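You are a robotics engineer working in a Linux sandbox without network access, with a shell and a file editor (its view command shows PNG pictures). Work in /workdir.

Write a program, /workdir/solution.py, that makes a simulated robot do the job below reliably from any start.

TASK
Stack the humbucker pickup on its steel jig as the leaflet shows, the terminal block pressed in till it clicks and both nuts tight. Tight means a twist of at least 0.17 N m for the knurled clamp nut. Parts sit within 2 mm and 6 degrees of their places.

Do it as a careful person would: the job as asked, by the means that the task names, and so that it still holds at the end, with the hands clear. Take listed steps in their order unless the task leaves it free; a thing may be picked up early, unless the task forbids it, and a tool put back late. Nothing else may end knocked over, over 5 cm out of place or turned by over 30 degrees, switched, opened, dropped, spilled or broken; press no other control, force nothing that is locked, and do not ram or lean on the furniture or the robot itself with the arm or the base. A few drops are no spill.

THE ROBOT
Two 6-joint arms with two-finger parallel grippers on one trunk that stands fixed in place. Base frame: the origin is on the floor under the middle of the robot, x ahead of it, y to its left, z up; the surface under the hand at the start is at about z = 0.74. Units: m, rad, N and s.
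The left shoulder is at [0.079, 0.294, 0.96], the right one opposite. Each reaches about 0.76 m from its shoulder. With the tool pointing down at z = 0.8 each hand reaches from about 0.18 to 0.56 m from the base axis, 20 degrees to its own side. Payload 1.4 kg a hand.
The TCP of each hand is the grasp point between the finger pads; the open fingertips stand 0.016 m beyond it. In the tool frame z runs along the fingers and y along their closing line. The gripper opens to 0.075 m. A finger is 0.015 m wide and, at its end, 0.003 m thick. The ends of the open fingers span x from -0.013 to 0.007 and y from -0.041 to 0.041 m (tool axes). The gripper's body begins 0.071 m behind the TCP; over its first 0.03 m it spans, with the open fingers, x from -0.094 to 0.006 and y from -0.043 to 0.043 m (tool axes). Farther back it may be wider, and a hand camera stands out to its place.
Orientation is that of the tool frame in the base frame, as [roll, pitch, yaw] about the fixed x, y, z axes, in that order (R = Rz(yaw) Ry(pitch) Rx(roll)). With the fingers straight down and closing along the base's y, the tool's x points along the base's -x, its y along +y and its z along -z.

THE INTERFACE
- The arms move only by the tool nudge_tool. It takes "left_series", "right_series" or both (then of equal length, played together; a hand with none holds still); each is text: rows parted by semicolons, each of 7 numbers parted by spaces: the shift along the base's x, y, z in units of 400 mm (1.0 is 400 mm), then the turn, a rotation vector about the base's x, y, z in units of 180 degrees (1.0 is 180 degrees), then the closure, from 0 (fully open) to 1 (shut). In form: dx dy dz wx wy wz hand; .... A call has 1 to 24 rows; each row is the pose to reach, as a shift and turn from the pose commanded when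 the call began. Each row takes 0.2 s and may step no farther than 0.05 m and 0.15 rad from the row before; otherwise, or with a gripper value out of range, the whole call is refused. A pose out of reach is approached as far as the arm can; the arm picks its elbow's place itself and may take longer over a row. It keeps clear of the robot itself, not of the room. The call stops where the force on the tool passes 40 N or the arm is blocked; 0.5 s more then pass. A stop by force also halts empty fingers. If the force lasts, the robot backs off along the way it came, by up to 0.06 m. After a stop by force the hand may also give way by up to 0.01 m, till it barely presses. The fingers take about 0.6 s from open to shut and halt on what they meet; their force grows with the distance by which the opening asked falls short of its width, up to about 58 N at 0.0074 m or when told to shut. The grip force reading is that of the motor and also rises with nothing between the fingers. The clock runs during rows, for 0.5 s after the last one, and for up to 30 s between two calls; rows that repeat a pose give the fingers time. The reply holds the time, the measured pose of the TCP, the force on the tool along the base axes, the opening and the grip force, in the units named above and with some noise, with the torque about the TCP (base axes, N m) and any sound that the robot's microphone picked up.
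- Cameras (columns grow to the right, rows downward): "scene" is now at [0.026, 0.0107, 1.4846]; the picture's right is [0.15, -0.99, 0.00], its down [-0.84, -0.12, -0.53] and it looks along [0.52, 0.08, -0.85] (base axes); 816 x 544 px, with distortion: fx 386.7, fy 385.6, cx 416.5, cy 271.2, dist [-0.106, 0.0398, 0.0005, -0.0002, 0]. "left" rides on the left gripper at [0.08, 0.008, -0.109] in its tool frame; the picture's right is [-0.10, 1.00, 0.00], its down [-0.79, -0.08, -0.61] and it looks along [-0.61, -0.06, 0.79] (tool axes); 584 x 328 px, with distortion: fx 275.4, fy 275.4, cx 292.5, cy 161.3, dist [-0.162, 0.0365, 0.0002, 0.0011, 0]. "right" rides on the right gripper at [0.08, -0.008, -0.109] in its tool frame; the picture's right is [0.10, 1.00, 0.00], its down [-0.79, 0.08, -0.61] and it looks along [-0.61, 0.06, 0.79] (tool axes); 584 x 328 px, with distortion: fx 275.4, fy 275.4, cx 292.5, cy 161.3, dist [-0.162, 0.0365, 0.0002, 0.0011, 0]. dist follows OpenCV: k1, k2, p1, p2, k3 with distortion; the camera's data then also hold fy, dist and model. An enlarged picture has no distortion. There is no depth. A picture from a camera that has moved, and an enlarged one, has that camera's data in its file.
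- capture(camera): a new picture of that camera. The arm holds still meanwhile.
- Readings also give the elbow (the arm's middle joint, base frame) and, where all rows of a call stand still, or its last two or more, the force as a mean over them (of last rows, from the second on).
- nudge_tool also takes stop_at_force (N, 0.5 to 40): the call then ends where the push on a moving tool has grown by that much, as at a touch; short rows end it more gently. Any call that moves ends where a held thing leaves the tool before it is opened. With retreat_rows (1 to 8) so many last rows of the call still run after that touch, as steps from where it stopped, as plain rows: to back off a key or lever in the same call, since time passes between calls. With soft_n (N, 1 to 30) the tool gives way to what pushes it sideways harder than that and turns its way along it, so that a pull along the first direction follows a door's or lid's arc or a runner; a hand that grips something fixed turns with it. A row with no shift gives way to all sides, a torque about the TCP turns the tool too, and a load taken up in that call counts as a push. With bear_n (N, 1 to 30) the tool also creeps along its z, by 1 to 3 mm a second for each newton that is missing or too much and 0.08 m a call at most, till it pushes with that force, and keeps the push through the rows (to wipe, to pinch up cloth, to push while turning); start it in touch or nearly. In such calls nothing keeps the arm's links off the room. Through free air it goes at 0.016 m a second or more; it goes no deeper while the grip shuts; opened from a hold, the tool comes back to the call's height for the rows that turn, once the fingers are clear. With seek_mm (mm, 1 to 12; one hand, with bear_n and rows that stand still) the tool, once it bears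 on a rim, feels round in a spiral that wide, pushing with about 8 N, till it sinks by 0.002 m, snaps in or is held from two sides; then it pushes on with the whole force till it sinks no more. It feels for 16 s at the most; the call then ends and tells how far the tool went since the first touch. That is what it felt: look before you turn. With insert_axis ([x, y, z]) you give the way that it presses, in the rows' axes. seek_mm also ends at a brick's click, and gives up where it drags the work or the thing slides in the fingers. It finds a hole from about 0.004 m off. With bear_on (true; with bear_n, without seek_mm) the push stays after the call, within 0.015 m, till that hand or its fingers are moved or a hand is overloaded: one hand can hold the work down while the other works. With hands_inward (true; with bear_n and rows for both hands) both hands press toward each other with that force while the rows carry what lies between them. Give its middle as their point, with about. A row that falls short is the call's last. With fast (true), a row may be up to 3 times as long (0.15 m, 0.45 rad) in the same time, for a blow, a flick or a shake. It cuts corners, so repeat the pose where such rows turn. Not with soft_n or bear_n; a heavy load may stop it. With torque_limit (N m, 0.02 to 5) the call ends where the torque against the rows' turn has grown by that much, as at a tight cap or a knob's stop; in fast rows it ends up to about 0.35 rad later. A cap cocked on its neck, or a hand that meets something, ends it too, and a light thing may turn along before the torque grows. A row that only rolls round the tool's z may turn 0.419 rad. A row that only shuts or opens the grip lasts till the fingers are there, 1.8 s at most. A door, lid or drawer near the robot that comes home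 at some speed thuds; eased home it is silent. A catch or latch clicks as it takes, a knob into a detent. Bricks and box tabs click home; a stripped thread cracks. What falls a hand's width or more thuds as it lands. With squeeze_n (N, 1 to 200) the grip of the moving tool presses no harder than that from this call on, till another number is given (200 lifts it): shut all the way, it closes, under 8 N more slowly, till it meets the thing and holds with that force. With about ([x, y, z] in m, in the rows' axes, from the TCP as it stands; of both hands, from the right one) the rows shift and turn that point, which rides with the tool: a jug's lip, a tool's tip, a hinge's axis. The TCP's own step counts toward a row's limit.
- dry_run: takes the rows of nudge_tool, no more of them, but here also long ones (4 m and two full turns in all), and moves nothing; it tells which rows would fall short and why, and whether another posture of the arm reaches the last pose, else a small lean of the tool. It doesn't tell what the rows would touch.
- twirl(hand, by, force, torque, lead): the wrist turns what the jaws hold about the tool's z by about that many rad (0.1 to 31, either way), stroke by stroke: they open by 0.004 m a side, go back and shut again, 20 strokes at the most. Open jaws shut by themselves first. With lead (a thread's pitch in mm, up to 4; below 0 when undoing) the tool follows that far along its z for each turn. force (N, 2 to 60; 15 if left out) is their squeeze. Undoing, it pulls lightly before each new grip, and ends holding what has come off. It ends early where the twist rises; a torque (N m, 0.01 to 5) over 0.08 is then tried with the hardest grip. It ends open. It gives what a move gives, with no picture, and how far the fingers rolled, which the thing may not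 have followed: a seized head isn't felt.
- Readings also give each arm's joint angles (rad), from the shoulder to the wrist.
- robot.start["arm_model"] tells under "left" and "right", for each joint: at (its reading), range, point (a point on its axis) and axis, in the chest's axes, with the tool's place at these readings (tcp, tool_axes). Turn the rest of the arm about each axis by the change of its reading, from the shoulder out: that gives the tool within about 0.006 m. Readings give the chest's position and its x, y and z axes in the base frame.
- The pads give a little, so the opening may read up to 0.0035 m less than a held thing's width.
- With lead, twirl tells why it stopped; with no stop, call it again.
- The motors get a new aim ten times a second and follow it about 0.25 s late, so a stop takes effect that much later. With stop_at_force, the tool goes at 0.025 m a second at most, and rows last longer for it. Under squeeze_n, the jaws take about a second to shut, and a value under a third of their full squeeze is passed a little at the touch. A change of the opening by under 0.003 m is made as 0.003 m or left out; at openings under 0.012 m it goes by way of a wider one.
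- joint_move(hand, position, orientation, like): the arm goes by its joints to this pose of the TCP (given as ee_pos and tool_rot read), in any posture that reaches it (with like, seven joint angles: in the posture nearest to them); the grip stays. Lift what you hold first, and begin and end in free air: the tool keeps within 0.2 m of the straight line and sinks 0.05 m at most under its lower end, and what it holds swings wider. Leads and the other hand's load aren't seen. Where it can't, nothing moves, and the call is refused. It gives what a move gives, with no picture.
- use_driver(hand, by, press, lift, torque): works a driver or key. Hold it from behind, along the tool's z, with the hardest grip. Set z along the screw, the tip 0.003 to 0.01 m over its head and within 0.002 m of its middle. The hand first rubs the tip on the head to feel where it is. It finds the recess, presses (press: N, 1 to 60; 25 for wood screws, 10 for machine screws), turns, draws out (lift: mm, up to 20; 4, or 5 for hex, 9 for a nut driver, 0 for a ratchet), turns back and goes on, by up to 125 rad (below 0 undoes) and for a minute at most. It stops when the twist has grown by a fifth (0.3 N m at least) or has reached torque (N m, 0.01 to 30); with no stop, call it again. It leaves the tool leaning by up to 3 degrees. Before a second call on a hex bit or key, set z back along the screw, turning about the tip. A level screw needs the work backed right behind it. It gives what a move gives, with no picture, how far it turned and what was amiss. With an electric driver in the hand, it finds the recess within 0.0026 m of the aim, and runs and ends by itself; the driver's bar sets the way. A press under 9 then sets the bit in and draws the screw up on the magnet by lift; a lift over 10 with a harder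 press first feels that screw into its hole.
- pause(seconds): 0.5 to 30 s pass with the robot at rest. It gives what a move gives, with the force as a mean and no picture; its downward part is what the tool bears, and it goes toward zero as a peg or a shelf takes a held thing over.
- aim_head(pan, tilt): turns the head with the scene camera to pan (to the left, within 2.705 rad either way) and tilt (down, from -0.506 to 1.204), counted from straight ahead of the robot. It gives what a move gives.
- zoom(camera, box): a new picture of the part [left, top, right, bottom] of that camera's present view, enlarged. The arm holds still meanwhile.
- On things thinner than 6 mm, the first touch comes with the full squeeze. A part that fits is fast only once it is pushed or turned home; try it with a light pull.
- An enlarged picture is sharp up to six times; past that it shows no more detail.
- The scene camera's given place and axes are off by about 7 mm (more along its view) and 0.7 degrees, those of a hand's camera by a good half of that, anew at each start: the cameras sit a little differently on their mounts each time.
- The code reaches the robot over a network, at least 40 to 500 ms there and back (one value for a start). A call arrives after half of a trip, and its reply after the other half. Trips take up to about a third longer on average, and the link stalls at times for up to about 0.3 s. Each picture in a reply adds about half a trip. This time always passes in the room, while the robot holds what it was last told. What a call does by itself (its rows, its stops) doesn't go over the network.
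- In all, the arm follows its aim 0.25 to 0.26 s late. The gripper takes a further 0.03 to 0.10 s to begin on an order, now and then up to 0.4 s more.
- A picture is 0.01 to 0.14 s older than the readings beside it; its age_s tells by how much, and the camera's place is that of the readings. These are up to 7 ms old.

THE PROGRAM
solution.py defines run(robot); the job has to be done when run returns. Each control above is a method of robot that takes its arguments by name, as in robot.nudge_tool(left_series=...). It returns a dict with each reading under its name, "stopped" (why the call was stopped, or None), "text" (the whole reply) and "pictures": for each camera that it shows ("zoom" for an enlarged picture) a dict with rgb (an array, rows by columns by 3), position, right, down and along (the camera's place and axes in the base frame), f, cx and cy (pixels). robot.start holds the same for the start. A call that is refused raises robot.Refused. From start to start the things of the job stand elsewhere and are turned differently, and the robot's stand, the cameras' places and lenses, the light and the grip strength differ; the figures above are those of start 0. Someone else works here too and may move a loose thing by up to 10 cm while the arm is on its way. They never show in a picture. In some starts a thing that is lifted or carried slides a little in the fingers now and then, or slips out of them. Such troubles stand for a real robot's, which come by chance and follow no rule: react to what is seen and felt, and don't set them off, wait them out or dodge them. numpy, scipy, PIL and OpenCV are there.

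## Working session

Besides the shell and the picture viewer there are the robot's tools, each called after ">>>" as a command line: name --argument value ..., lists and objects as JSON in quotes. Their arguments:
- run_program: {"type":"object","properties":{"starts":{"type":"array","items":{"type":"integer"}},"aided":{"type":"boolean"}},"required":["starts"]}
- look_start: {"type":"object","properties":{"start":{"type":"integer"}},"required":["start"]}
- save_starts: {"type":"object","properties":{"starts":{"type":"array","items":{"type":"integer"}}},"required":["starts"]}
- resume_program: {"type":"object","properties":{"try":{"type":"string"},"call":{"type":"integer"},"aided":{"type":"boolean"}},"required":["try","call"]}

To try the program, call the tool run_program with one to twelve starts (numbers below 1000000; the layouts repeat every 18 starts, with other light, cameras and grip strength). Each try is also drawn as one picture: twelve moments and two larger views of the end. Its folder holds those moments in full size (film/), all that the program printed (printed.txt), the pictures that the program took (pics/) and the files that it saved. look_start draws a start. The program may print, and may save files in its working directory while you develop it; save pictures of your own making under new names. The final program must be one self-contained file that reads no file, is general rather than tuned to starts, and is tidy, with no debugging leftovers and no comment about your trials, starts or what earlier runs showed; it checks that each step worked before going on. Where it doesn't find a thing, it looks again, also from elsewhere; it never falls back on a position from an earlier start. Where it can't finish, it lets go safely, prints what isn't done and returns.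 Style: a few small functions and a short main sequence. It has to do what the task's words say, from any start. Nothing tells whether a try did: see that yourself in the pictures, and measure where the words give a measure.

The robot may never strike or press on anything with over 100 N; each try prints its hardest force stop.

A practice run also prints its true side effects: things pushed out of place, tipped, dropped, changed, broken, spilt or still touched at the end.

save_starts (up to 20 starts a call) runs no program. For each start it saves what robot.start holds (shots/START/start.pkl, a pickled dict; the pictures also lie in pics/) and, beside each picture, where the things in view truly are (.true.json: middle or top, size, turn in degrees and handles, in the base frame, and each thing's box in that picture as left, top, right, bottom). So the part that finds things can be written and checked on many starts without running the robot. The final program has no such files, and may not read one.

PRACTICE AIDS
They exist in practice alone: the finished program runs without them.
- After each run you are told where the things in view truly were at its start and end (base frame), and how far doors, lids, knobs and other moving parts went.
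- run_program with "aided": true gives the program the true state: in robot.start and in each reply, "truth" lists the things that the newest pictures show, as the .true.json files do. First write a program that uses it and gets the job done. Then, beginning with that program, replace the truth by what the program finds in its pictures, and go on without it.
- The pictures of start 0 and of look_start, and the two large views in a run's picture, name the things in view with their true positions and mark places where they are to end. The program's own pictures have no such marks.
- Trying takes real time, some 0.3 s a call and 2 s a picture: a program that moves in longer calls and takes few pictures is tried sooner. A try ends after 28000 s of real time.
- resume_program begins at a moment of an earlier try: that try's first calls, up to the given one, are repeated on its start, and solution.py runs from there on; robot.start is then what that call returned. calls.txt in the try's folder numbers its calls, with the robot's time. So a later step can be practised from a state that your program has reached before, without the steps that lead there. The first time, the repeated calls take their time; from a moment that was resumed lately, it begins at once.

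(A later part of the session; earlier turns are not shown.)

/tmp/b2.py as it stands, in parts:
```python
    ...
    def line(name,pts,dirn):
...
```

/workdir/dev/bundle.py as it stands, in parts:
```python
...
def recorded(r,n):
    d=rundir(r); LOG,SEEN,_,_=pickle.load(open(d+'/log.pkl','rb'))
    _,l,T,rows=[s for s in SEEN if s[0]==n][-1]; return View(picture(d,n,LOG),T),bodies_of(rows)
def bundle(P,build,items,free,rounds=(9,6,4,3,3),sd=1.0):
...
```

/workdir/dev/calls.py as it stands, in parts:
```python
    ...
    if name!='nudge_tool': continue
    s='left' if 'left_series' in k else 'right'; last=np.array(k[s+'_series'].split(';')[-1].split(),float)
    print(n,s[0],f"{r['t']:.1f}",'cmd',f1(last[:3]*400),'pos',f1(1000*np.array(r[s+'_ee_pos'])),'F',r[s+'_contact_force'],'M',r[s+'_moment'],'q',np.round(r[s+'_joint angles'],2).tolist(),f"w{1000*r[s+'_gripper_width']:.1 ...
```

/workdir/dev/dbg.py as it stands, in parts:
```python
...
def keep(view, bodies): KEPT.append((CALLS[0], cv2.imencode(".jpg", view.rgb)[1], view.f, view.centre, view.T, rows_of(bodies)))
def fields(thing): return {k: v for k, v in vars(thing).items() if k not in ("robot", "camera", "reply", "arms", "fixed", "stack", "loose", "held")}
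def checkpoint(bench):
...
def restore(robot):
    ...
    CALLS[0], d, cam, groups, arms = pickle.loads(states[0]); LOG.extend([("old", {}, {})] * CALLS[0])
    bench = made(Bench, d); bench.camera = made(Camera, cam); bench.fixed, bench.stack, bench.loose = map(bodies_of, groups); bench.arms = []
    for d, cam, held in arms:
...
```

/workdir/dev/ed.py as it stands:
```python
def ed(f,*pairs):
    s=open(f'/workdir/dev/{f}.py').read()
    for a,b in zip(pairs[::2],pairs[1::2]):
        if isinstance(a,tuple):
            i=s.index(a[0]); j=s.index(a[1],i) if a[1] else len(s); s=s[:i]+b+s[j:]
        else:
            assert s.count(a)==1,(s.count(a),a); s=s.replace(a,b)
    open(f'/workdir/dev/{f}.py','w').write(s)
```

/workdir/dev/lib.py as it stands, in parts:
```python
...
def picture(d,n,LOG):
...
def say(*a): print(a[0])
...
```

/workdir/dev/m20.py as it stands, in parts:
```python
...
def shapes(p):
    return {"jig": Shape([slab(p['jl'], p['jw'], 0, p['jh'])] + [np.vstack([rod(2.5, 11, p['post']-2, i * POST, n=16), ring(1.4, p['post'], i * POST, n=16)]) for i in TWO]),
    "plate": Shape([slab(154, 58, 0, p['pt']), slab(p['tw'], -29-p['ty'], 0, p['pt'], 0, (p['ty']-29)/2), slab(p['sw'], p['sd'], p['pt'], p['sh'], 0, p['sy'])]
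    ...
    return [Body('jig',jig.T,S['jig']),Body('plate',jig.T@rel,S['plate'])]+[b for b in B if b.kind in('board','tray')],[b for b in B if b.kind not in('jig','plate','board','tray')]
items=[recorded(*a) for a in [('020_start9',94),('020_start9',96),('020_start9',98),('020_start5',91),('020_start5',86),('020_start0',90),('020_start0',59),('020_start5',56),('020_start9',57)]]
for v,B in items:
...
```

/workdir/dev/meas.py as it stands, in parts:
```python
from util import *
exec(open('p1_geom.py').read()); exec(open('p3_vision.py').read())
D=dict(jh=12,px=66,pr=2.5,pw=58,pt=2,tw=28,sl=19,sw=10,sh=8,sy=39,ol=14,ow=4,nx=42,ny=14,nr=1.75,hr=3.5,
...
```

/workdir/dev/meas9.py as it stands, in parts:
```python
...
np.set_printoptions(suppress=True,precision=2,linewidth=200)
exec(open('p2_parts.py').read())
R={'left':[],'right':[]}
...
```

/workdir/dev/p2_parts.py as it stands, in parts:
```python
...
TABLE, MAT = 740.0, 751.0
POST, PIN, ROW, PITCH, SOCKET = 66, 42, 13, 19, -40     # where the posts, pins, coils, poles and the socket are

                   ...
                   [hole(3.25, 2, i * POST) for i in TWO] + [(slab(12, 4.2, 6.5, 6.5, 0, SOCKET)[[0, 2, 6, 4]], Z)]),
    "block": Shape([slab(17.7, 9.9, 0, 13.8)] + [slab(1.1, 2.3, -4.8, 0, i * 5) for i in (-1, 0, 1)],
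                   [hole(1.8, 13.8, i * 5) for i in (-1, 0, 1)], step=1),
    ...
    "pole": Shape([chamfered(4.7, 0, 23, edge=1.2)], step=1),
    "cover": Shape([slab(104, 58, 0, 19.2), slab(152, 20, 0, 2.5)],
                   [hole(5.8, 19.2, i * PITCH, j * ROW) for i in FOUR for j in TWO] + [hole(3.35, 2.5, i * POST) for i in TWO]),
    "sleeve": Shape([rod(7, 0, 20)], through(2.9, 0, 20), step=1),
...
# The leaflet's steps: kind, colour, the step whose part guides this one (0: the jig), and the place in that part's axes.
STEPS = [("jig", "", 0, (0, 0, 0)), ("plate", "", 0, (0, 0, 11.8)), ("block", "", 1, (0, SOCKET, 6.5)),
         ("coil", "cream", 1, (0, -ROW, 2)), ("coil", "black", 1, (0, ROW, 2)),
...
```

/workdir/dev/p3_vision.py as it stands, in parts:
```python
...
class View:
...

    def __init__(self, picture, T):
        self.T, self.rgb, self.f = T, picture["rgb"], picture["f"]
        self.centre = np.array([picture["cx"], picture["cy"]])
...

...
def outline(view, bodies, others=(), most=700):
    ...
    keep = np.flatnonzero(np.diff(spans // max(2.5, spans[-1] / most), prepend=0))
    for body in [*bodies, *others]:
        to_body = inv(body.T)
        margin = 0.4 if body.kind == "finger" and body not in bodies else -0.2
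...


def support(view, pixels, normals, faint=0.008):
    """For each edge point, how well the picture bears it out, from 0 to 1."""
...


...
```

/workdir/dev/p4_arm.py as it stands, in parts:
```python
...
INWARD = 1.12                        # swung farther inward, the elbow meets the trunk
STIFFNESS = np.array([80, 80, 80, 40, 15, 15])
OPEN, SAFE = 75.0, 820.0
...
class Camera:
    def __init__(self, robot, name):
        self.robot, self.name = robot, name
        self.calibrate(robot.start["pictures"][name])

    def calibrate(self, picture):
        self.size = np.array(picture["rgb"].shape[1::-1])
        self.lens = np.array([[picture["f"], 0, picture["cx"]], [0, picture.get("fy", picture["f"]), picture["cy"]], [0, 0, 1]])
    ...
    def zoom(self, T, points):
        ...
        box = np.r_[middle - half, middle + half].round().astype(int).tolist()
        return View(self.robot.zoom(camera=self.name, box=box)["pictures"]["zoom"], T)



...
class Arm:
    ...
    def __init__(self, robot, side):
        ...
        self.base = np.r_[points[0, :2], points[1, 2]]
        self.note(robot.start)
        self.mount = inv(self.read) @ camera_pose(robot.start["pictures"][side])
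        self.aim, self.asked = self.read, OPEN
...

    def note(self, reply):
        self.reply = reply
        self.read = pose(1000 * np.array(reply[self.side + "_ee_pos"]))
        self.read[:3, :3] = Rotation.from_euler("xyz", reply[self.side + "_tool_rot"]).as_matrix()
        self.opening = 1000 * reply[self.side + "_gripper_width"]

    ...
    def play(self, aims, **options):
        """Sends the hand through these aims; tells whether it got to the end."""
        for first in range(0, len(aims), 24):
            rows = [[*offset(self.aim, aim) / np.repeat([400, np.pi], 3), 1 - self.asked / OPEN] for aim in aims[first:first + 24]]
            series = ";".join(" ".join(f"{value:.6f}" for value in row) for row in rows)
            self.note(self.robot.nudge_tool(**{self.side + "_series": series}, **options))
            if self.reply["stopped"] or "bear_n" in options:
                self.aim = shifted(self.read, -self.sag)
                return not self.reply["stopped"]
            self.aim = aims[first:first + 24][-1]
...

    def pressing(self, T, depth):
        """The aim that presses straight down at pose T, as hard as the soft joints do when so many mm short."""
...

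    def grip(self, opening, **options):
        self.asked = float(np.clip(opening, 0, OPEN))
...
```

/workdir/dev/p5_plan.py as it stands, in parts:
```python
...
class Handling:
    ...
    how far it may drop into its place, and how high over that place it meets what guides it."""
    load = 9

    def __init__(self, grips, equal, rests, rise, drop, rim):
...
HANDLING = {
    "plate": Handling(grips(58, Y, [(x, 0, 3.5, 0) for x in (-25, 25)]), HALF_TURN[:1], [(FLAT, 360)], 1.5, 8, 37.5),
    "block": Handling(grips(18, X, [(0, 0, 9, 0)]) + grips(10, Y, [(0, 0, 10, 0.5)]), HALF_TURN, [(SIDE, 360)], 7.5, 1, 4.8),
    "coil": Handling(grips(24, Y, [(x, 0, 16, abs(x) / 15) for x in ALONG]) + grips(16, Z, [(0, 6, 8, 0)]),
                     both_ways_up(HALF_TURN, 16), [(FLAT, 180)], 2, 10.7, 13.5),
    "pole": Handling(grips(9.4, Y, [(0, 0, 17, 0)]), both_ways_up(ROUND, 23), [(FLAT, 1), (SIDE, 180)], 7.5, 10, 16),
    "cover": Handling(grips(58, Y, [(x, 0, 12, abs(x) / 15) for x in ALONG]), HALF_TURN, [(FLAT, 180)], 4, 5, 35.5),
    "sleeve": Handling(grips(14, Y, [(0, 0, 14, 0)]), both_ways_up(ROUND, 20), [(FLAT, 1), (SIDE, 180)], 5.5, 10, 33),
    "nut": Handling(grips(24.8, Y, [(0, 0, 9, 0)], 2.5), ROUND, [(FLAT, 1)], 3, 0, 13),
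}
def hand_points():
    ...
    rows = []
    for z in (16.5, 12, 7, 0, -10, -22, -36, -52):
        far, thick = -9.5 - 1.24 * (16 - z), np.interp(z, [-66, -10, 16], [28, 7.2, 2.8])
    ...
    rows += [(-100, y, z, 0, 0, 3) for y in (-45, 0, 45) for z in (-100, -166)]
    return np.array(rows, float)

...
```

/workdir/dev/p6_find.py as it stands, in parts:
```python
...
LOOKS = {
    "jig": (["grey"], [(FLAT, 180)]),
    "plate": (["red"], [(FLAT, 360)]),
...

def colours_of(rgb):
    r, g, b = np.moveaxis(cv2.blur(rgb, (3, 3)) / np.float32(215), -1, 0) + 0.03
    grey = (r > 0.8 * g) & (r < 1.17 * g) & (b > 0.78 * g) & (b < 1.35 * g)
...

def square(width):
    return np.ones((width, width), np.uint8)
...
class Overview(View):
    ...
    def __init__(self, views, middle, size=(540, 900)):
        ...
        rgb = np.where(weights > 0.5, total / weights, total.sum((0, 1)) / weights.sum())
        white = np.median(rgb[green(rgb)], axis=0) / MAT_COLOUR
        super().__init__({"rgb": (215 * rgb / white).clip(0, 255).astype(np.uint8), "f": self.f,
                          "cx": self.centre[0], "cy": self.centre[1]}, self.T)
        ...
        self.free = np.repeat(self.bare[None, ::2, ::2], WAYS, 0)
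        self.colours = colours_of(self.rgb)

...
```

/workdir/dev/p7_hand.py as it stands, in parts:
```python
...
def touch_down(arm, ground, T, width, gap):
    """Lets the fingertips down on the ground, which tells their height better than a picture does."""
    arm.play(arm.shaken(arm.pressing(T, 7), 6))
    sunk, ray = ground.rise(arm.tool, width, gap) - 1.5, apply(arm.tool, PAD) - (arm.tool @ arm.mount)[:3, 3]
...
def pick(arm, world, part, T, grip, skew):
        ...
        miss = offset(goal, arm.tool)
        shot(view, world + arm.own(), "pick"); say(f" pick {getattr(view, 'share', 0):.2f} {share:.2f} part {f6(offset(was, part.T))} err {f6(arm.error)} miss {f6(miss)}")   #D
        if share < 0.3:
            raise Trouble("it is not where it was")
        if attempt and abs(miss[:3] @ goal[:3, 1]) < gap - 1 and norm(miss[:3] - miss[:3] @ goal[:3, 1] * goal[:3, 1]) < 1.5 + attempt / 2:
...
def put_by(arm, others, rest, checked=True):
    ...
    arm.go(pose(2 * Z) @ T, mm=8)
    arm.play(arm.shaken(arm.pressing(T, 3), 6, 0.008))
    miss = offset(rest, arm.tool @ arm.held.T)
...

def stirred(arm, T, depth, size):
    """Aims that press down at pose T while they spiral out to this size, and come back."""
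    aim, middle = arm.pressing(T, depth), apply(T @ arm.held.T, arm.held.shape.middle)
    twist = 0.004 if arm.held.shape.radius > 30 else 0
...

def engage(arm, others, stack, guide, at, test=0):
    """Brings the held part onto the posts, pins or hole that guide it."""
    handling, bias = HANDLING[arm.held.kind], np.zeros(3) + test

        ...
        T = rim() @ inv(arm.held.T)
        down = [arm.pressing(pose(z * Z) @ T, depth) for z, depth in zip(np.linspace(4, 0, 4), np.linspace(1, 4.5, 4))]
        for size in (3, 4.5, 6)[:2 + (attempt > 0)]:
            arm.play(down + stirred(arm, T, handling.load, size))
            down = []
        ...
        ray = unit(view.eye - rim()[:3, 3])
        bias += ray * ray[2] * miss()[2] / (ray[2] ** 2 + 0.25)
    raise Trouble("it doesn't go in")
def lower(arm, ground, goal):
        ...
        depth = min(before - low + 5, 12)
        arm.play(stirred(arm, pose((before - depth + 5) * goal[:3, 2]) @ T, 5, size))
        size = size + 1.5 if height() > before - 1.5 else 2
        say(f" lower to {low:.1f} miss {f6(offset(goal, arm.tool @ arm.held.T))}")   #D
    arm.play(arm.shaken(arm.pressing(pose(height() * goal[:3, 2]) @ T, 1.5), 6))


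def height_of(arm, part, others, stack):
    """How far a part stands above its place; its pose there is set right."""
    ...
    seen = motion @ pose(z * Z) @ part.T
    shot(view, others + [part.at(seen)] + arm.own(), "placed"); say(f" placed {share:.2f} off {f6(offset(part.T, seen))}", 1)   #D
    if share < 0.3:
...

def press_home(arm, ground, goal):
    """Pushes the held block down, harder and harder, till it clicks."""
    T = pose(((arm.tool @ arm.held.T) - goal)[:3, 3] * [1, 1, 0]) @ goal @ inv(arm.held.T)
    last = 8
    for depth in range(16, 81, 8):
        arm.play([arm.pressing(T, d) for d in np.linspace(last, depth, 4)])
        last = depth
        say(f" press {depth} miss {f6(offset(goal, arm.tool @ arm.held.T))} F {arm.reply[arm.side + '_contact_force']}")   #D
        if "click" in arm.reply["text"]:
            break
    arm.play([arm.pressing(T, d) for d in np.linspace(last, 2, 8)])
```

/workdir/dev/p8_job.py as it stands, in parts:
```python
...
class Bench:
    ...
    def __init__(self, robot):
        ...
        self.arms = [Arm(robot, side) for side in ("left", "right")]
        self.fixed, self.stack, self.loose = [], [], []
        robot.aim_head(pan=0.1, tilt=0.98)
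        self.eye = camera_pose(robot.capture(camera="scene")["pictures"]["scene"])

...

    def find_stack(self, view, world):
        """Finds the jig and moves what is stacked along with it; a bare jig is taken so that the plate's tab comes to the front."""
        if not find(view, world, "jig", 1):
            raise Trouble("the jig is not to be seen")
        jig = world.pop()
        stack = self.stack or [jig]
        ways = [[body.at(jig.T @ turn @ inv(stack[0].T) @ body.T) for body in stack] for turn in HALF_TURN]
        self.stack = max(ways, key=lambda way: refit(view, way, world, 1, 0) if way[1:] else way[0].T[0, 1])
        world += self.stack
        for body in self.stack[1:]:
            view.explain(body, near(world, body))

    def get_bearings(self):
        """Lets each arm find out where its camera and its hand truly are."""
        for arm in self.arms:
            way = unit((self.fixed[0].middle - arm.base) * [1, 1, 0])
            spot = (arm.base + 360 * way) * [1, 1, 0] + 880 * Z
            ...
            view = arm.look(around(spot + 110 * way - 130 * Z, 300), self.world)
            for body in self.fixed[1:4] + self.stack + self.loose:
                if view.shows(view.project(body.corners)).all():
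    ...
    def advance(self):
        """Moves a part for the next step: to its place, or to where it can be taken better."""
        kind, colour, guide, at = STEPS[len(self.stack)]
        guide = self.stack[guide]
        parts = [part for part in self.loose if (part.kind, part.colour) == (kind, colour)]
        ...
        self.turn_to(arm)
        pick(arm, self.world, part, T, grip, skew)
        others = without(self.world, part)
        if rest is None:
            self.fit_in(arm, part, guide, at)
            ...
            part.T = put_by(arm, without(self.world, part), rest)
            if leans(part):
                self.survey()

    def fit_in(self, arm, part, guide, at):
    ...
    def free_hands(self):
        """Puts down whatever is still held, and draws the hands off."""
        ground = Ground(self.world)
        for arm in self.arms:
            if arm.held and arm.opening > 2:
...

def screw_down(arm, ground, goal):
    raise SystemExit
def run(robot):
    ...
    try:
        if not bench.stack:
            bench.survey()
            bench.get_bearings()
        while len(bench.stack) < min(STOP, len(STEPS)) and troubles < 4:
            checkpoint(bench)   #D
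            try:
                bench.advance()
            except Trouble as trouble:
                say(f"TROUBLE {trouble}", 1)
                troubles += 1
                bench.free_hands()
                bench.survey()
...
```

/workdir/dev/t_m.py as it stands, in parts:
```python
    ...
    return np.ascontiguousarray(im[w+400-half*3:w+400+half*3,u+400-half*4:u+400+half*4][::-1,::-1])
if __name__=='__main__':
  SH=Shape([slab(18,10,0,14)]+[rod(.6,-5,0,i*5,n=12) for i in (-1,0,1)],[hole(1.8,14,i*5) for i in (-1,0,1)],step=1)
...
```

View /tmp/a.png

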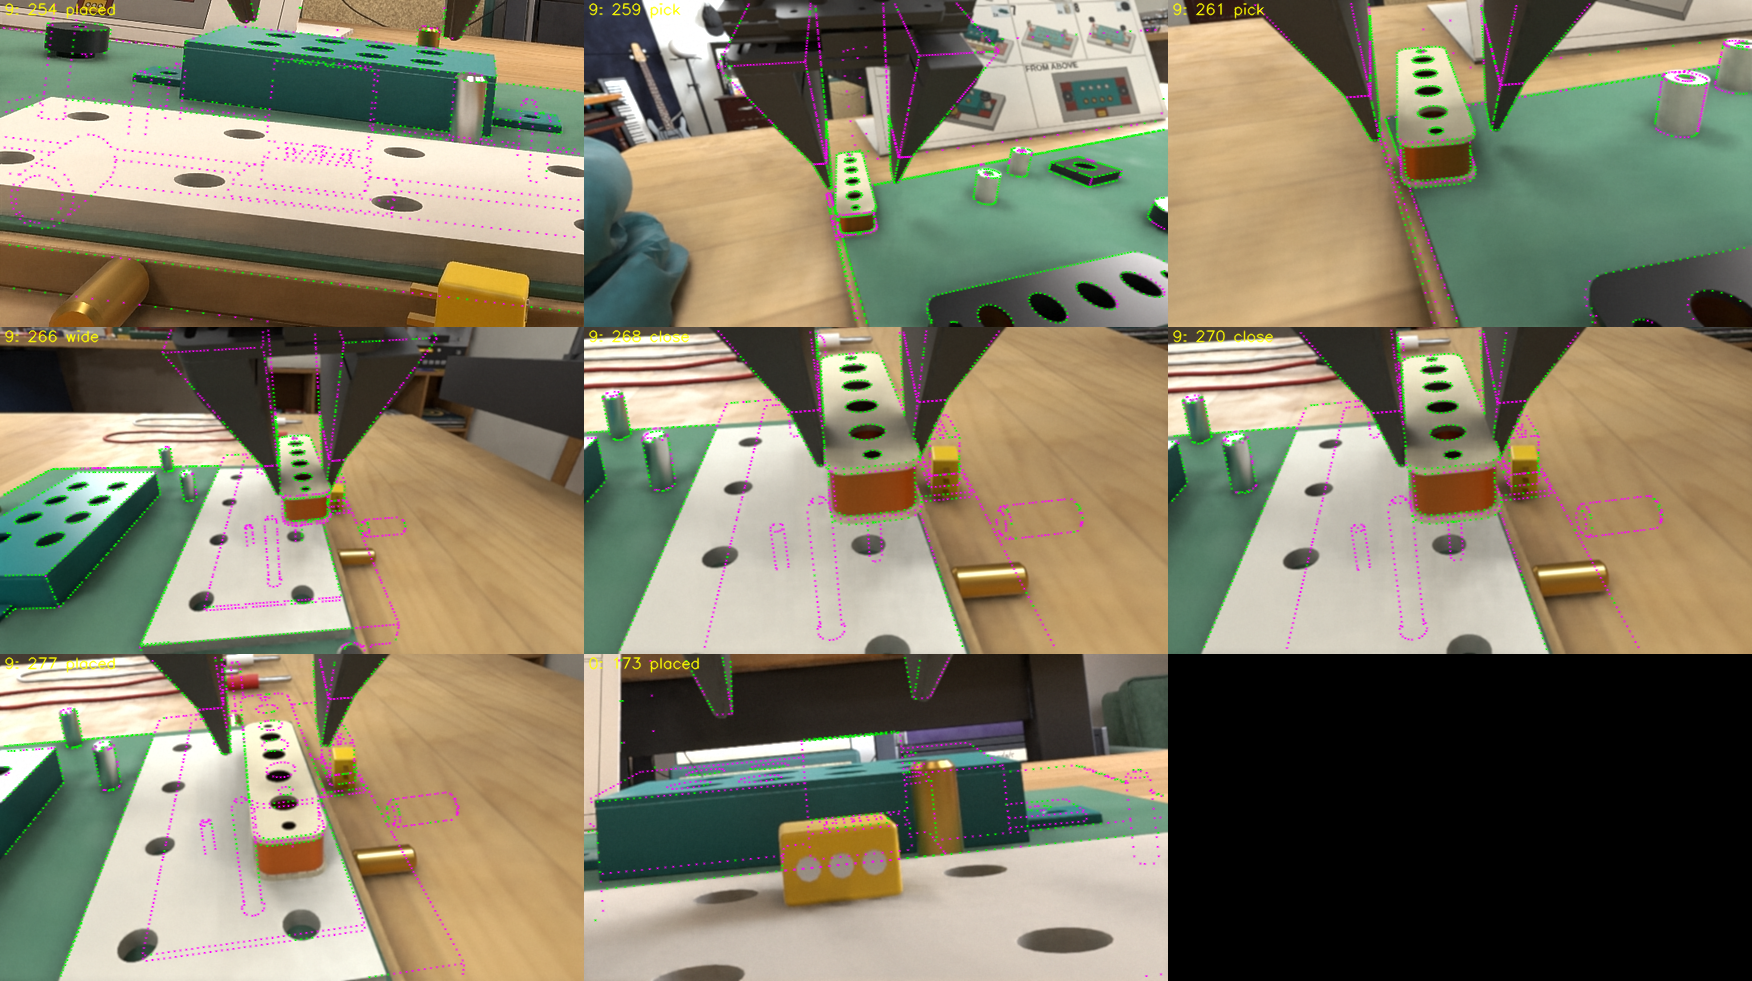

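```bash
cd /workdir/dev; export OMP_NUM_THREADS=1 OPENBLAS_NUM_THREADS=1
cat > t_k.py <<'E'
from lib import *
import sys
def trace(r):
    LOG=pickle.load(open(rundir(r)+'/log.pkl','rb'))[0]; aim={}; out=[]
    for n,(name,k,rep) in enumerate(LOG,1):
        if name=='aim_head':
            for s in('left','right'):
                aim[s]=pose(1000*np.array(rep[s+'_ee_pos'])); aim[s][:3,:3]=Rotation.from_euler('xyz',rep[s+'_tool_rot']).as_matrix()
        if name!='nudge_tool': continue
        s='left' if 'left_series' in k else 'right'; last=np.array(k[s+'_series'].split(';')[-1].split(),float)
        T=pose(1000*np.array(rep[s+'_ee_pos'])); T[:3,:3]=Rotation.from_euler('xyz',rep[s+'_tool_rot']).as_matrix()
        aim[s]=T if rep['stopped'] else shifted(aim[s],last[:6]*np.repeat([400,np.pi],3))
        base=np.array([60,300 if s=='left' else -300,960.]); qa,q=joints(base,aim[s])[0],joints(base,T)[0]
        W=np.r_[np.array(rep[s+'_contact_force'])/1000,rep[s+'_moment']]
        out.append((n,qa-q,-rates(base,q)@W,rep[s+'_contact_force'],rep[s+'_moment']))
    return out
if __name__=='__main__':
  np.set_printoptions(precision=3)
  for r,a,b in(('020_start5',97,105),('020_start9',243,249),('020_start0',160,168)):
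    for n,dq,tau,F,M in trace(r):
        if a<=n<=b: print(n,dq,tau,F,M)
E
python t_k.py; python - <<'E'
import pickle
s=pickle.load(open([__import__('glob').glob('/workdir/shots/*/start.pkl')+[0]][0][0],'rb')); print(s['arm_model']['left']['point'][1], s['chest position'])
E
```

```text
98 [0.003 0.024 0.004 0.038 0.015 0.001] [0.366 1.078 0.435 0.346 0.007 0.021] [-1.5, -0.4, 3.4] [0.01, -0.01, 0.01]
99 [0.007 0.032 0.008 0.057 0.028 0.001] [ 0.445  2.475  0.343  0.581  0.228 -0.061] [-4.9, 1.0, 8.8] [0.0, -0.03, -0.05]
100 [ 0.007  0.044  0.011  0.075  0.032 -0.001] [ 0.487  3.912  0.976  1.049  0.379 -0.055] [-6.0, 1.3, 13.4] [0.0, 0.05, -0.03]
101 [ 0.012  0.052  0.007  0.107  0.048 -0.002] [ 0.474  3.981  1.144  1.157  0.459 -0.068] [-5.6, 1.0, 13.4] [0.07, 0.01, 0.03]
102 [ 0.011  0.067  0.007  0.123  0.051 -0.004] [ 1.368  5.032  0.755  1.264  0.341 -0.02 ] [-10.3, 0.5, 18.0] [0.05, 0.0, 0.04]
103 [ 0.016  0.079  0.01   0.137  0.068 -0.005] [ 1.068  5.871  0.072  1.263  0.633 -0.026] [-13.8, 3.0, 22.1] [-0.12, 0.0, -0.02]
104 [ 0.016  0.095  0.007  0.158  0.074 -0.005] [ 1.076  7.236  0.615  1.722  0.839 -0.076] [-14.8, 3.3, 26.7] [-0.05, 0.1, 0.01]
105 [ 0.018  0.103  0.004  0.178  0.086 -0.009] [2.177 7.518 0.01  1.655 0.532 0.041] [-18.6, 1.8, 28.8] [-0.12, 0.09, 0.02]
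243 [ 0.001  0.009 -0.001  0.021 -0.007 -0.003] [-0.119  0.205 -0.637 -0.142 -0.085  0.041] [-2.6, -0.8, 2.2] [0.01, -0.05, 0.02]
244 [-0.005  0.024  0.001  0.038 -0.017 -0.   ] [-0.281  1.038 -0.941 -0.065 -0.211  0.096] [-5.4, -1.6, 7.1] [0.02, 0.05, 0.05]
245 [-0.002  0.038  0.     0.064 -0.021  0.002] [-0.203  2.975  0.173  0.79  -0.549  0.138] [-5.7, -2.0, 14.3] [0.01, 0.11, 0.05]
246 [-0.008  0.052 -0.001  0.088 -0.037  0.006] [-0.676  3.233  0.346  0.951 -0.38   0.048] [-6.6, -0.6, 15.1] [0.01, 0.09, 0.0]
247 [-0.011  0.069 -0.     0.108 -0.051  0.   ] [-1.074  4.25  -0.249  1.074 -0.464  0.093] [-10.9, -1.4, 21.2] [0.06, 0.14, 0.07]
248 [-0.016  0.079 -0.003  0.14  -0.067  0.006] [-0.888  5.226 -0.35   1.393 -0.846  0.169] [-12.5, -2.7, 26.0] [0.04, 0.14, 0.05]
249 [-0.015  0.09  -0.005  0.164 -0.075  0.007] [-1.044  5.981  0.036  1.812 -0.9    0.172] [-12.7, -2.3, 28.6] [0.04, 0.09, 0.07]
160 [-0.001  0.011  0.012  0.008  0.01  -0.003] [ 0.717  1.061  1.411  0.871 -0.284  0.214] [1.9, -4.1, 0.4] [0.0, -0.01, 0.06]
161 [ 0.001  0.019  0.017  0.009  0.018 -0.001] [ 0.117  1.099  0.217 -0.138  0.297 -0.077] [-1.8, 1.8, 2.6] [-0.01, -0.05, -0.01]
162 [ 0.004  0.031  0.009  0.03   0.033 -0.003] [-0.901  1.715  0.312 -0.271  0.706 -0.232] [-1.2, 3.7, 4.2] [0.06, -0.02, -0.03]
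163 [ 0.002  0.04   0.013  0.032  0.037 -0.004] [ 0.133  2.395  0.352 -0.442  0.727 -0.227] [-4.1, 4.3, 6.0] [0.06, -0.03, 0.03]
164 [ 0.005  0.046  0.029  0.022  0.051 -0.002] [ 0.328  3.843  2.176  0.646  0.485 -0.047] [-0.6, -0.1, 6.7] [0.05, -0.02, -0.01]
165 [ 0.006  0.056  0.027  0.033  0.06  -0.002] [ 0.472  4.285  1.94   0.336  0.691 -0.075] [-2.8, 2.0, 8.3] [-0.01, -0.02, 0.02]
166 [ 0.006  0.062  0.044  0.023  0.069 -0.006] [2.11  5.754 3.38  1.105 0.319 0.118] [-2.9, -2.0, 9.7] [-0.02, -0.04, 0.04]
167 [ 0.01   0.078  0.022  0.06   0.091 -0.012] [-0.105  5.469  2.105  0.119  1.215 -0.252] [-3.9, 4.8, 11.3] [0.02, -0.04, -0.02]
168 [ 0.011  0.085  0.034  0.053  0.101 -0.015] [ 0.927  5.96   2.68   0.435  0.976 -0.147] [-4.3, 2.6, 11.6] [0.03, -0.05, 0.02]
[0.0768, 0.2892, 0.0] [0.0001, 0.0, 0.96]
```

```bash
cd /workdir/dev; export OMP_NUM_THREADS=1 OPENBLAS_NUM_THREADS=1; python - <<'E'
import pickle
L=pickle.load(open('/workdir/runs/020_start5/log.pkl','rb'))[0]
print({k:v for k,v in L[101][2].items() if not k.startswith(('left','right'))})
E
python - <<'E'
from ed import ed
ed('p2_parts',
 "POST, PIN, ROW, PITCH, SOCKET = 66, 42, 13, 19, -40 ","POST, PIN, ROW, PITCH, SOCKET = 66, 42, 13, 19, -40.4",
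 ('    "jig": Shape','    "block": Shape'),'''    "jig": Shape([slab(179.2, 99.6, 0, 13.6)] + [np.vstack([rod(2.5, 13, 48, i * POST, n=16), ring(1.4, 50, i * POST, n=16)]) for i in TWO]),
    "plate": Shape([slab(154, 58, 0, 2.8), slab(28, 19, 0, 2.8, 0, -38.5), slab(18, 10, 2.8, 9.2, 0, SOCKET)]
                   + [np.vstack([rod(1.75, 2, 14.4, i * PIN, j * ROW, 16), ring(0.8, 16, i * PIN, j * ROW, 16)]) for i in TWO for j in TWO],
                   [hole(3.25, 2.8, i * POST) for i in TWO] + [(slab(12.4, 3.8, 9.2, 9.2, 0, SOCKET)[[0, 2, 6, 4]], Z)]),
''',
 ("STEPS = [",None),'''STEPS = [("jig", "", 0, (0, 0, 0)), ("plate", "", 0, (0, 0, 14)), ("block", "", 1, (0, SOCKET, 9.2)),
         ("coil", "cream", 1, (0, -ROW, 3)), ("coil", "black", 1, (0, ROW, 3)),
         *[("pole", metal, coil, (i * PITCH, 0, 0)) for metal, coil in (("brass", 3), ("steel", 4)) for i in FOUR],
         ("cover", "", 0, (0, 0, 17)),
         *[(kind, "", 0, (i * POST, 0, z)) for kind, z in (("sleeve", 20), ("nut", 40)) for i in TWO]]
''',
 "slab(104, 58, 0, 19.2), slab(152, 20, 0, 2.5)","slab(104, 58, 0, 19.6), slab(152, 20, 0, 2.8)","hole(5.8, 19.2,","hole(5.8, 19.6,","hole(3.35, 2.5,","hole(3.35, 2.8,")
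ed('p3_vision',
 "    def __init__(self, picture, T):\n        self.T, self.rgb, self.f = T, picture[\"rgb\"], picture[\"f\"]",
 "    def __init__(self, picture, T, white=215):\n        self.T, self.rgb, self.f, self.white = T, picture[\"rgb\"], picture[\"f\"], white",
 ("    for body in [*bodies, *others]:\n","def support("),'''    keep = keep[in_sight(view, points[keep], [*bodies, *others], bodies)]
    return points[keep], pixels[keep], unit(along[keep])[:, ::-1] * [1, -1]


def in_sight(view, points, bodies, exact=()):
    """The indices of the points that none of the bodies hides."""
    keep = np.arange(len(points))
    for body in bodies:
        to_body = inv(body.T)
        margin = 0.4 if body.kind == "finger" and body not in exact else -0.2
        keep = keep[~body.shape.hides(apply(to_body, points[keep]), apply(to_body, view.eye), margin)]
    return keep


''')
ed('p4_arm',
 "[80, 80, 80, 40, 15, 15])","[80, 80, 80, 10, 10, 10])      # of the joints, in N m for each rad",
 "        self.robot, self.name = robot, name\n        self.calibrate(robot.start[\"pictures\"][name])\n\n    def calibrate(self, picture):\n",
 "        self.robot, self.name, self.white, picture = robot, name, 215, robot.start[\"pictures\"][name]\n",
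 '["pictures"]["zoom"], T)\n\n','["pictures"]["zoom"], T, self.white)\n',
 "        self.note(robot.start)\n","        self.heard = \"\"\n        self.note(robot.start)\n",
 "        self.reply = reply\n","        self.reply = reply\n        self.heard += \"\".join(line for line in reply[\"text\"].splitlines() if line.startswith(\"heard\"))\n",
 '''        for first in range(0, len(aims), 24):''','''        steps = [(a, offset(a, b)) for a, b in zip([self.aim, *aims], aims)]
        aims = [shifted(a, step * share) for a, step in steps for share in np.linspace(0, 1, 2 + int(rows_for(step) / 1.05))[1:]]
        for first in range(0, len(aims), 24):''',
 ' or "bear_n" in options:',':',"return not self.reply[\"stopped\"]","return False",
 ("    def pressing(","    def grip("),'''    def pressing(self, T, force):
        """The aim that bends the soft joints so that the tool, held up at pose T, presses straight down with this force."""
        aim = self.aim_for(T)
        q = joints(self.base, aim)[0]
        bent = (q - force * rates(self.base, q)[:, 2] / 1000 / STIFFNESS).clip(LOW, HIGH)
        return tool_pose(self.base, bent) @ inv(tool_pose(self.base, q)) @ aim

''')
ed('p5_plan',
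 "    load = 9\n","",
 "[(FLAT, 360)], 1.5, 8, 37.5)","[(FLAT, 360)], 1.5, 8, 36)","2, 10.7, 13.5)","2, 10.7, 13)","4, 5, 35.5)","4, 5, 33)","5.5, 10, 33)","5.5, 10, 30)","3, 0, 13)","3, 0, 10)",
 ("    for z in (16.5,","    return np.array(rows, float)"),'''    for z in (16.5, 12, 7, *range(0, -53, -7), -53):
        far, thick = -9.5 - 1.24 * (16 - z), np.interp(z, [-66, -10, 16], [28, 7.2, 2.8])
        across = [(0, 0), (0, 1), (thick, 1)] + [(thick / 2, 1)] * (z < -20)
        rows += [(x, side * y, z, side, opens, z < 0) for side in TWO for x in (far, 6) for y, opens in across]
    rows += [(x, y, z, 0, 0, 2) for x, z in ((-94, -58), (-94, -75), (6, -71)) for y in np.linspace(-45, 45, 7)]
    rows += [(x, y, -71, 0, 0, 2) for x in (-70, -45, -20) for y in (-45, 45)]
    rows += [(x, y, z, 0, 0, 2) for x, z in ((72, -99), (92, -108), (104, -126), (20, -166)) for y in (-22, -7, 7, 22)]
    rows += [(-100, y, z, 0, 0, 3) for y in (-45, -15, 15, 45) for z in (-100, -166)]
''')
ed('p6_find',
 '"jig": (["grey"], [(FLAT, 180)])','"jig": (["grey", "glare"], [(FLAT, 180)])',
 "def colours_of(rgb):\n    r, g, b = np.moveaxis(cv2.blur(rgb, (3, 3)) / np.float32(215), -1, 0) + 0.03","def colours_of(view):\n    r, g, b = np.moveaxis(cv2.blur(view.rgb, (3, 3)) / np.float32(view.white), -1, 0) + 0.03",
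 "def square(width):",'''def white_of(rgb):
    """How white would show, going by the mat."""
    return np.median(rgb[green(rgb)], axis=0) / MAT_COLOUR


def tint(view, body, others, colours=None):
    """The share of a body, as far as it is in sight, that shows in its colours."""
    points = body.shape.points[::2]
    points = apply(body.T, points + 2 * unit(body.shape.middle - points))
    pixels = view.project(points[in_sight(view, points, others)])
    columns, rows = pixels[view.shows(pixels)].astype(int).T
    masks = colours_of(view)
    return np.any([masks[colour][rows, columns] for colour in colours or LOOKS[body.kind][0]], axis=0).sum() / max(len(rows), 1)


def square(width):''',
 "        white = np.median(rgb[green(rgb)], axis=0) / MAT_COLOUR\n","","(215 * rgb / white)","(215 * rgb / white_of(rgb))","colours_of(self.rgb)","colours_of(self)")
ed('p7_hand',
 "arm.pressing(T, 7), 6)","arm.pressing(T, 3), 6)","arm.pressing(T, 3), 6, 0.008)","arm.pressing(T, 1.5), 6, 0.008)",
 "def stirred(arm, T, depth, size):","def stirred(arm, T, force, size):","arm.pressing(T, depth), apply","arm.pressing(T, force), apply",
 "down = [arm.pressing(pose(z * Z) @ T, depth) for z, depth in zip(np.linspace(4, 0, 4), np.linspace(1, 4.5, 4))]","down = [arm.pressing(pose(z * Z) @ T, 2 - 0.4 * z) for z in np.linspace(4, 0, 4)]",
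 "stirred(arm, T, handling.load, size)","stirred(arm, T, 3.5, size)",
 "def engage(arm, others, stack, guide, at, test=0):","def engage(arm, others, stack, guide, at):","np.zeros(3) + test","np.zeros(3)",
 "    if share < 0.3:\n        raise Trouble(\"the jig is","    if share < 0.45:\n        say(f\" wide {view.share:.2f} {share:.2f}\"); shot(view, others + arm.own(), \"nojig\")   #D\n        raise Trouble(\"the jig is",
 "bias += ray * ray[2] * miss()[2] / (ray[2] ** 2 + 0.25)","bias += ray * (ray[2] * miss()[2] / (ray[2] ** 2 + 0.25) + (-1) ** attempt * attempt * (1 - ray[2] ** 2))",
 "@ T, 5, size))","@ T, 2.2, size))","@ T, 1.5), 6))\n\n\ndef height_of","@ T, 0.7), 6))\n\n\ndef height_of",
 '''say(f" placed {share:.2f} off''','''say(f" placed {share:.2f} tint {tint(view, part.at(seen), others + arm.own()):.2f} off''',
 "    if share < 0.3:\n        raise Trouble(\"it is not to be seen in","    if share < 0.4 or tint(view, part.at(seen), others + arm.own()) < 0.25:\n        raise Trouble(\"it is not to be seen in",
 '''{share:.2f} part {f6''','''{share:.2f} tint {tint(view, part, others + arm.own()):.2f} {part.kind == 'pole' and round(tint(view, part, others + arm.own(), ['brass']), 2) or ''} part {f6''',
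 ("def press_home(",None),'''def press_home(arm, ground, goal):
    """Pushes the held block down, harder and harder, till it clicks."""
    def clicked():
        return "snap" in arm.heard or "click" in arm.heard

    T, force = arm.tool, 3
    while not clicked() and force < 33 and norm(offset(T, arm.tool)[:3]) < 8:
        force += 4
        if not arm.play([arm.pressing(T, force - short) for short in (3, 2, 1, 0, 0)]):
            break
        say(f" press {force} miss {f6(offset(goal, arm.tool @ arm.held.T))} F {arm.reply[arm.side + '_contact_force']}")   #D
    arm.play(glide(arm.aim, arm.pressing(arm.tool, 1), 20))
    if not clicked():
        raise Trouble("it doesn't click")
''')
ed('p8_job',
 "self.fixed, self.stack, self.loose = [], [], []\n","self.fixed, self.stack, self.loose = [], [], []\n        self.taken, self.sure = None, False\n",
 ("    def find_stack(","    def get_bearings("),'''    def find_stack(self, view, world):
        """Finds the jig with what is stacked on it; a bare jig is taken so that the plate's tab comes to the front."""
        stack = [body.at(body.T) for body in self.stack]
        if not stack or refit(view, stack, world, 2, 4) < 0.55:
            say("looking for the jig", 1)   #D
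            lead = max(stack[1:], key=lambda body: ("plate", "cover").count(body.kind) * body.top[2], default=Body("jig", np.eye(4)))
            if not (found := find(view, world[:], lead.kind, 1)):
                raise Trouble("the jig is not to be seen")
            ways = [[body.at(found[0].T @ turn @ inv(lead.T) @ body.T) for body in stack[1:] and stack or [lead]] for turn in HALF_TURN]
            stack = max(ways, key=lambda way: refit(view, way, world, 3, 0) if way[1:] else way[0].T[0, 1])
        self.stack = stack
        world += stack
        for body in stack:
            view.explain(body, near(world, body))

''',
 "            for body in self.fixed[1:4]","            arm.camera.white = white_of(view.rgb)\n            for body in self.fixed[1:4]",
 "        kind, colour, guide, at = STEPS[len(self.stack)]\n",'''        if not self.sure:
            self.free_hands()
            self.survey()
        if not self.arms[-1].errors:
            self.get_bearings()
        self.sure = False
        kind, colour, guide, at = STEPS[len(self.stack)]
''',
 "        pick(arm, self.world, part, T, grip, skew)\n","        self.taken = part\n        pick(arm, self.world, part, T, grip, skew)\n",
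 "            if leans(part):\n                self.survey()\n","        self.sure = rest is None or not leans(part)\n",
 "        others = without(self.world, part)\n        try:","        others, arm.heard = without(self.world, part), \"\"\n        try:",
 ("        ground = Ground(self.world)\n","def screw_down"),'''        others = without(self.world, self.taken)
        ground = Ground(others)
        for arm in self.arms:
            if arm.held and arm.opening > 2:
                handling = HANDLING[arm.held.kind]
                poses = rests(self.fixed[0], ground, arm.held.kind, handling.rests) + [self.taken.T]
                costs = [tool_costs(arm, ground, T @ handling.equal @ inv(arm.held.T), arm.width, handling.drop + 6).min() for T in poses]
                put_by(arm, others, poses[np.argmin(costs[:-1] + [99])], False)
            elif arm.asked < OPEN and not arm.parked:
                let_go(arm, ground)


''',
 ("        if not bench.stack:\n","        checkpoint(bench)   #D\n    except"),'''        while len(bench.stack) < min(STOP, len(STEPS)) and troubles < 4:
            checkpoint(bench)   #D
            try:
                bench.advance()
            except Trouble as trouble:
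                say(f"TROUBLE {trouble}", 1)
                troubles += 1
''')
ed('dbg','"loose", "held")','"loose", "held", "taken")','bench.arms = []','bench.arms, bench.taken = [], None')
E
cat t_find.py | head -40
```

```text
{'stopped': None, 'text': "t: 278.1\nleft_ee_pos: [0.4205, 0.1456, 0.7873]\nleft_tool_rot: [-3.056, 0.995, -3.037]\nleft_contact_force: [-10.3, 0.5, 18.0]\nleft_moment: [0.05, 0.0, 0.04]\nleft_gripper_width: 0.0171\nleft_grasp_force: 54.9\nleft_joint angles: [0.555, 0.471, 0.0, 2.546, -0.796, 2.032, 0.382]\nleft_elbow: [0.1789, 0.2259, 1.1948]\nright_ee_pos: [0.1624, -0.4978, 0.9989]\nright_tool_rot: [3.141, -0.04, 2.131]\nright_contact_force: [0.7, 0.4, 0.5]\nright_moment: [0.0, 0.02, 0.0]\nright_gripper_width: 0.035\nright_grasp_force: 0.1\nright_joint angles: [-1.079, 0.016, 0.0, 1.744, 1.422, 1.574, -0.068]\nright_elbow: [0.0708, -0.3209, 1.2241]\nleft joints allow a turn about the tool's z of: [2.618, -1.745]\nchest position: [-0.0003, -0.0, 0.96]\nchest axes: [[1.0, 0.0, 0.0005], [0.0, 1.0, 0.0001], [-0.0005, -0.0001, 1.0]]\nhead pan, tilt: [0.101, 0.979]\nheard: snap", 't': 278.1, 'chest position': [-0.0003, -0.0, 0.96], 'chest axes': [[1.0, 0.0, 0.0005], [0.0, 1.0, 0.0001], [-0.0005, -0.0001, 1.0]], 'head pan, tilt': [0.101, 0.979], 'heard': 'snap', 'pictures': {}}
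from lib import *
import sys,time
COUNTS={'jig':1,'plate':1,'cover':1,'coil':2,'block':1,'nut':2,'sleeve':2,'pole':8}
NAMES={'jig':'potting jig','plate':'pickup base plate','cover':'pickup cover','coil':'pickup coil','nut':'knurled clamp nut','sleeve':'clamp sleeve','pole':'pole piece'}
def go(s):
    t0=time.time(); d,ps=survey(s); T=truth(s)
    pl=[t for t in T if t['name']=='pickup base plate'][0]['centre']; mid=np.array([pl[0]*1000+80,pl[1]*1000-220,751])
    v=Overview([View(p,camera_pose(p)) for p in ps],mid); W=find_board(v); L=find_leaflet(v,W[0]); W+=L
    for b in W: v.explain(b,[])
    out=f'{s} '
    for k,n in COUNTS.items():
        t=time.time(); F=find(v,W,k,n)
        off=W[0].T[:3,3]-[pl[0]*1000+94,pl[1]*1000-220,751]; G=pose([pl[0]*1000+94,pl[1]*1000-220,751],-np.pi/2*Z)@inv(W[0].T)
        out+=f'|{k[:2]} '+' '.join(f'{b.score*100:.0f}'+(f'{b.colour[0]}{b.val*100:.0f}' if b.kind=='coil' else b.colour[:1]) for b in F)+(f' ({F[-1].second*100:.0f})' if F else '')+(' MISSING' if len(F)<n else '')+(f' {time.time()-t:.0f}s' if 't' in sys.argv else '')
    bad=[]; crops=[]
    for t in T:
        k=[k for k,n in NAMES.items() if n==t['name']]
        if k:
            e=min([apply(G,b.middle)-1000*np.array(t['centre']) for b in W if b.kind==k[0]]+[np.ones(3)*99],key=norm)
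            if norm(e)>3: crops.append(v.project(apply(inv(G),1000*np.array(t['centre']))).astype(int)); bad.append(f"{k[0]}{[int(1000*c) for c in t['centre']]}t{t['tilt']}{f1(e)}")
    print(out,f'{time.time()-t0:.0f}s',*bad,sep='  ',flush=True)
    pickle.dump([(b.kind,b.T,b.shape.solids if b.kind=='leaflet' else b.colour) for b in W],open(f'/tmp/w{s}.pkl','wb'))
    im=cv2.resize(v.rgb,None,fx=2,fy=2,interpolation=cv2.INTER_CUBIC)
    for b in W[4:]: draw(v,[b],near(W,b),2,im)
    Image.fromarray(im).save(f'/tmp/f{s}.png'); pickle.dump((v.rgb,v.f,v.centre,v.T),open(f'/tmp/v{s}.pkl','wb'))
    return [cv2.putText(np.ascontiguousarray(im[max(0,2*y-140):2*y+140,max(0,2*x-140):2*x+140]),str(s),(2,14),0,.5,(255,255,0)) for x,y in crops]
if __name__=='__main__':
    from multiprocessing import Pool
    cv2.setNumThreads(1)
    with Pool(2) as p: ims=sum(p.map(go,[int(a) for a in sys.argv[1:] if a.isdigit()] or range(18),1),[])
    if ims: sheet(ims[:21],min(7,len(ims)),'/tmp/a.png')
```

```bash
cd /workdir/dev; export OMP_NUM_THREADS=1 OPENBLAS_NUM_THREADS=1; python - <<'E'
from ed import ed
ed('p4_arm','"".join(line for line in reply["text"].splitlines() if line.startswith("heard"))','str(reply.get("heard", ""))')
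E
time python t_find.py | cut -c1-260 && cp /tmp/w[0-9]*.pkl worlds/ && python build.py stop=16
```

```text
1 |ji 77 (26)|pl 76 (6)|co 96 (5)|co 75b-12 55c23 (21)|bl 72 (23)|nu 90 89 (19)|sl 86 86 (24)|po 86b 86b 73b 65s 65b 61s 54s 49s (24)  16s
0 |ji 76 (30)|pl 75 (6)|co 95 (4)|co 78b-7 55c25 (25)|bl 65 (28)|nu 93 90 (28)|sl 81 63 (22)|po 82b 81b 73b 71b 65s 50s 50s 41s (29)  18s
3 |ji 76 (29)|pl 75 (7)|co 96 (7)|co 73b-12 53c23 (19)|bl 77 (35)|nu 90 87 (19)|sl 72 70 (23)|po 83b 72s 66b 65b 65b 51s 37s 34s (20)  19s  pole[467, -145, 763]t29[-0.6 -0.9 5.5]
2 |ji 68 (32)|pl 74 (6)|co 96 (6)|co 65b-10 45c15 (22)|bl 78 (32)|nu 91 91 (20)|sl 84 71 (19)|po 80b 73b 72b 71s 69b 65s 53s 42s (38)  23s
4 |ji 77 (26)|pl 76 (6)|co 94 (8)|co 75b-12 56c24 (16)|bl 89 (25)|nu 88 87 (19)|sl 73 67 (24)|po 91b 82b 72s 64b 62b 52s 51s 47s (23)  18s  pole[440, -237, 751]t0[-0.3 3.0 2.6]
5 |ji 65 (26)|pl 66 (6)|co 91 (5)|co 77b-8 53c19 (19)|bl 78 (42)|nu 91 87 (20)|sl 75 69 (20)|po 79b 74s 73b 70b 70s 70b 63s 49s (39)  18s
7 |ji 77 (28)|pl 76 (7)|co 95 (7)|co 64c31 51b13 (33)|bl 83 (30)|nu 91 89 (32)|sl 79 77 (32)|po 86b 74s 69b 68s 65b 62b 57s 38s (26)  17s
6 |ji 73 (28)|pl 72 (7)|co 94 (6)|co 78b-9 68c21 (45)|bl 67 (19)|nu 89 89 (19)|sl 76 71 (27)|po 82b 79b 75b 75s 73b 68s 56s 28s (27)  21s
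8 |ji 33 (19)|pl 74 (6)|co 90 (6)|co 47c22 40b-2 (21)|bl 77 (22)|nu 92 85 (20)|sl 88 87 (20)|po 84b 76s 72b 69s 68b 67s 54s 42b (30)  19s
9 |ji 72 (27)|pl 74 (6)|co 96 (23)|co 75b-9 46c12 (31)|bl 75 (30)|nu 91 78 (19)|sl 88 75 (23)|po 80b 73b 67b 65s 63s 57s 51s 51b (29)  22s
10 |ji 55 (30)|pl 75 (5)|co 96 (4)|co 68b-7 62c26 (22)|bl 73 (27)|nu 90 90 (31)|sl 87 80 (32)|po 86b 77b 72s 71b 48s 46b 44s 30s (28)  20s  pole[488, -125, 762]t0[-3.3 1.3 6.5]
11 |ji 68 (40)|pl 70 (5)|co 97 (4)|co 57c22 47b-1 (23)|bl 72 (34)|nu 92 87 (20)|sl 75 70 (24)|po 84b 80b 77b 76b 57s 55s 46s 37s (30)  17s
12 |ji 39 (25)|pl 71 (5)|co 97 (7)|co 84b-6 67c31 (24)|bl 73 (15)|nu 92 90 (20)|sl 86 83 (19)|po 87b 84b 68b 64b 60s 54s 53s 51s (35)  17s
13 |ji 65 (23)|pl 75 (5)|co 97 (5)|co 82b-6 52c27 (40)|bl 68 (20)|nu 90 89 (31)|sl 83 78 (28)|po 86b 81b 76b 69b 60s 58s 52s 35s (25)  16s
15 |ji 82 (34)|pl 73 (6)|co 94 (5)|co 76b-11 61c33 (24)|bl 69 (25)|nu 92 88 (20)|sl 89 84 (30)|po 87b 82b 72b 67b 65s 58s 45s 41s (19)  14s
14 |ji 69 (32)|pl 71 (7)|co 93 (22)|co 53b-8 51c15 (36)|bl 90 (26)|nu 92 84 (20)|sl 67 63 (26)|po 73b 70s 64b 63s 63s 50b 38b 37s (23)  17s
17 |ji 75 (29)|pl 75 (7)|co 95 (4)|co 76b-6 60c24 (16)|bl 71 (28)|nu 92 92 (20)|sl 81 62 (18)|po 87b 86b 85b 81s 76s 72b 60s 42s (22)  17s
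16 |ji 64 (17)|pl 62 (6)|co 94 (4)|co 83b-7 56c23 (41)|bl 67 (24)|nu 91 91 (32)|sl 73 69 (37)|po 78b 78b 72b 69b 68s 58s 51s 35s (30)  19s
1486 lines
real	3m14.430s
user	5m52.434s
sys	0m2.347s
```

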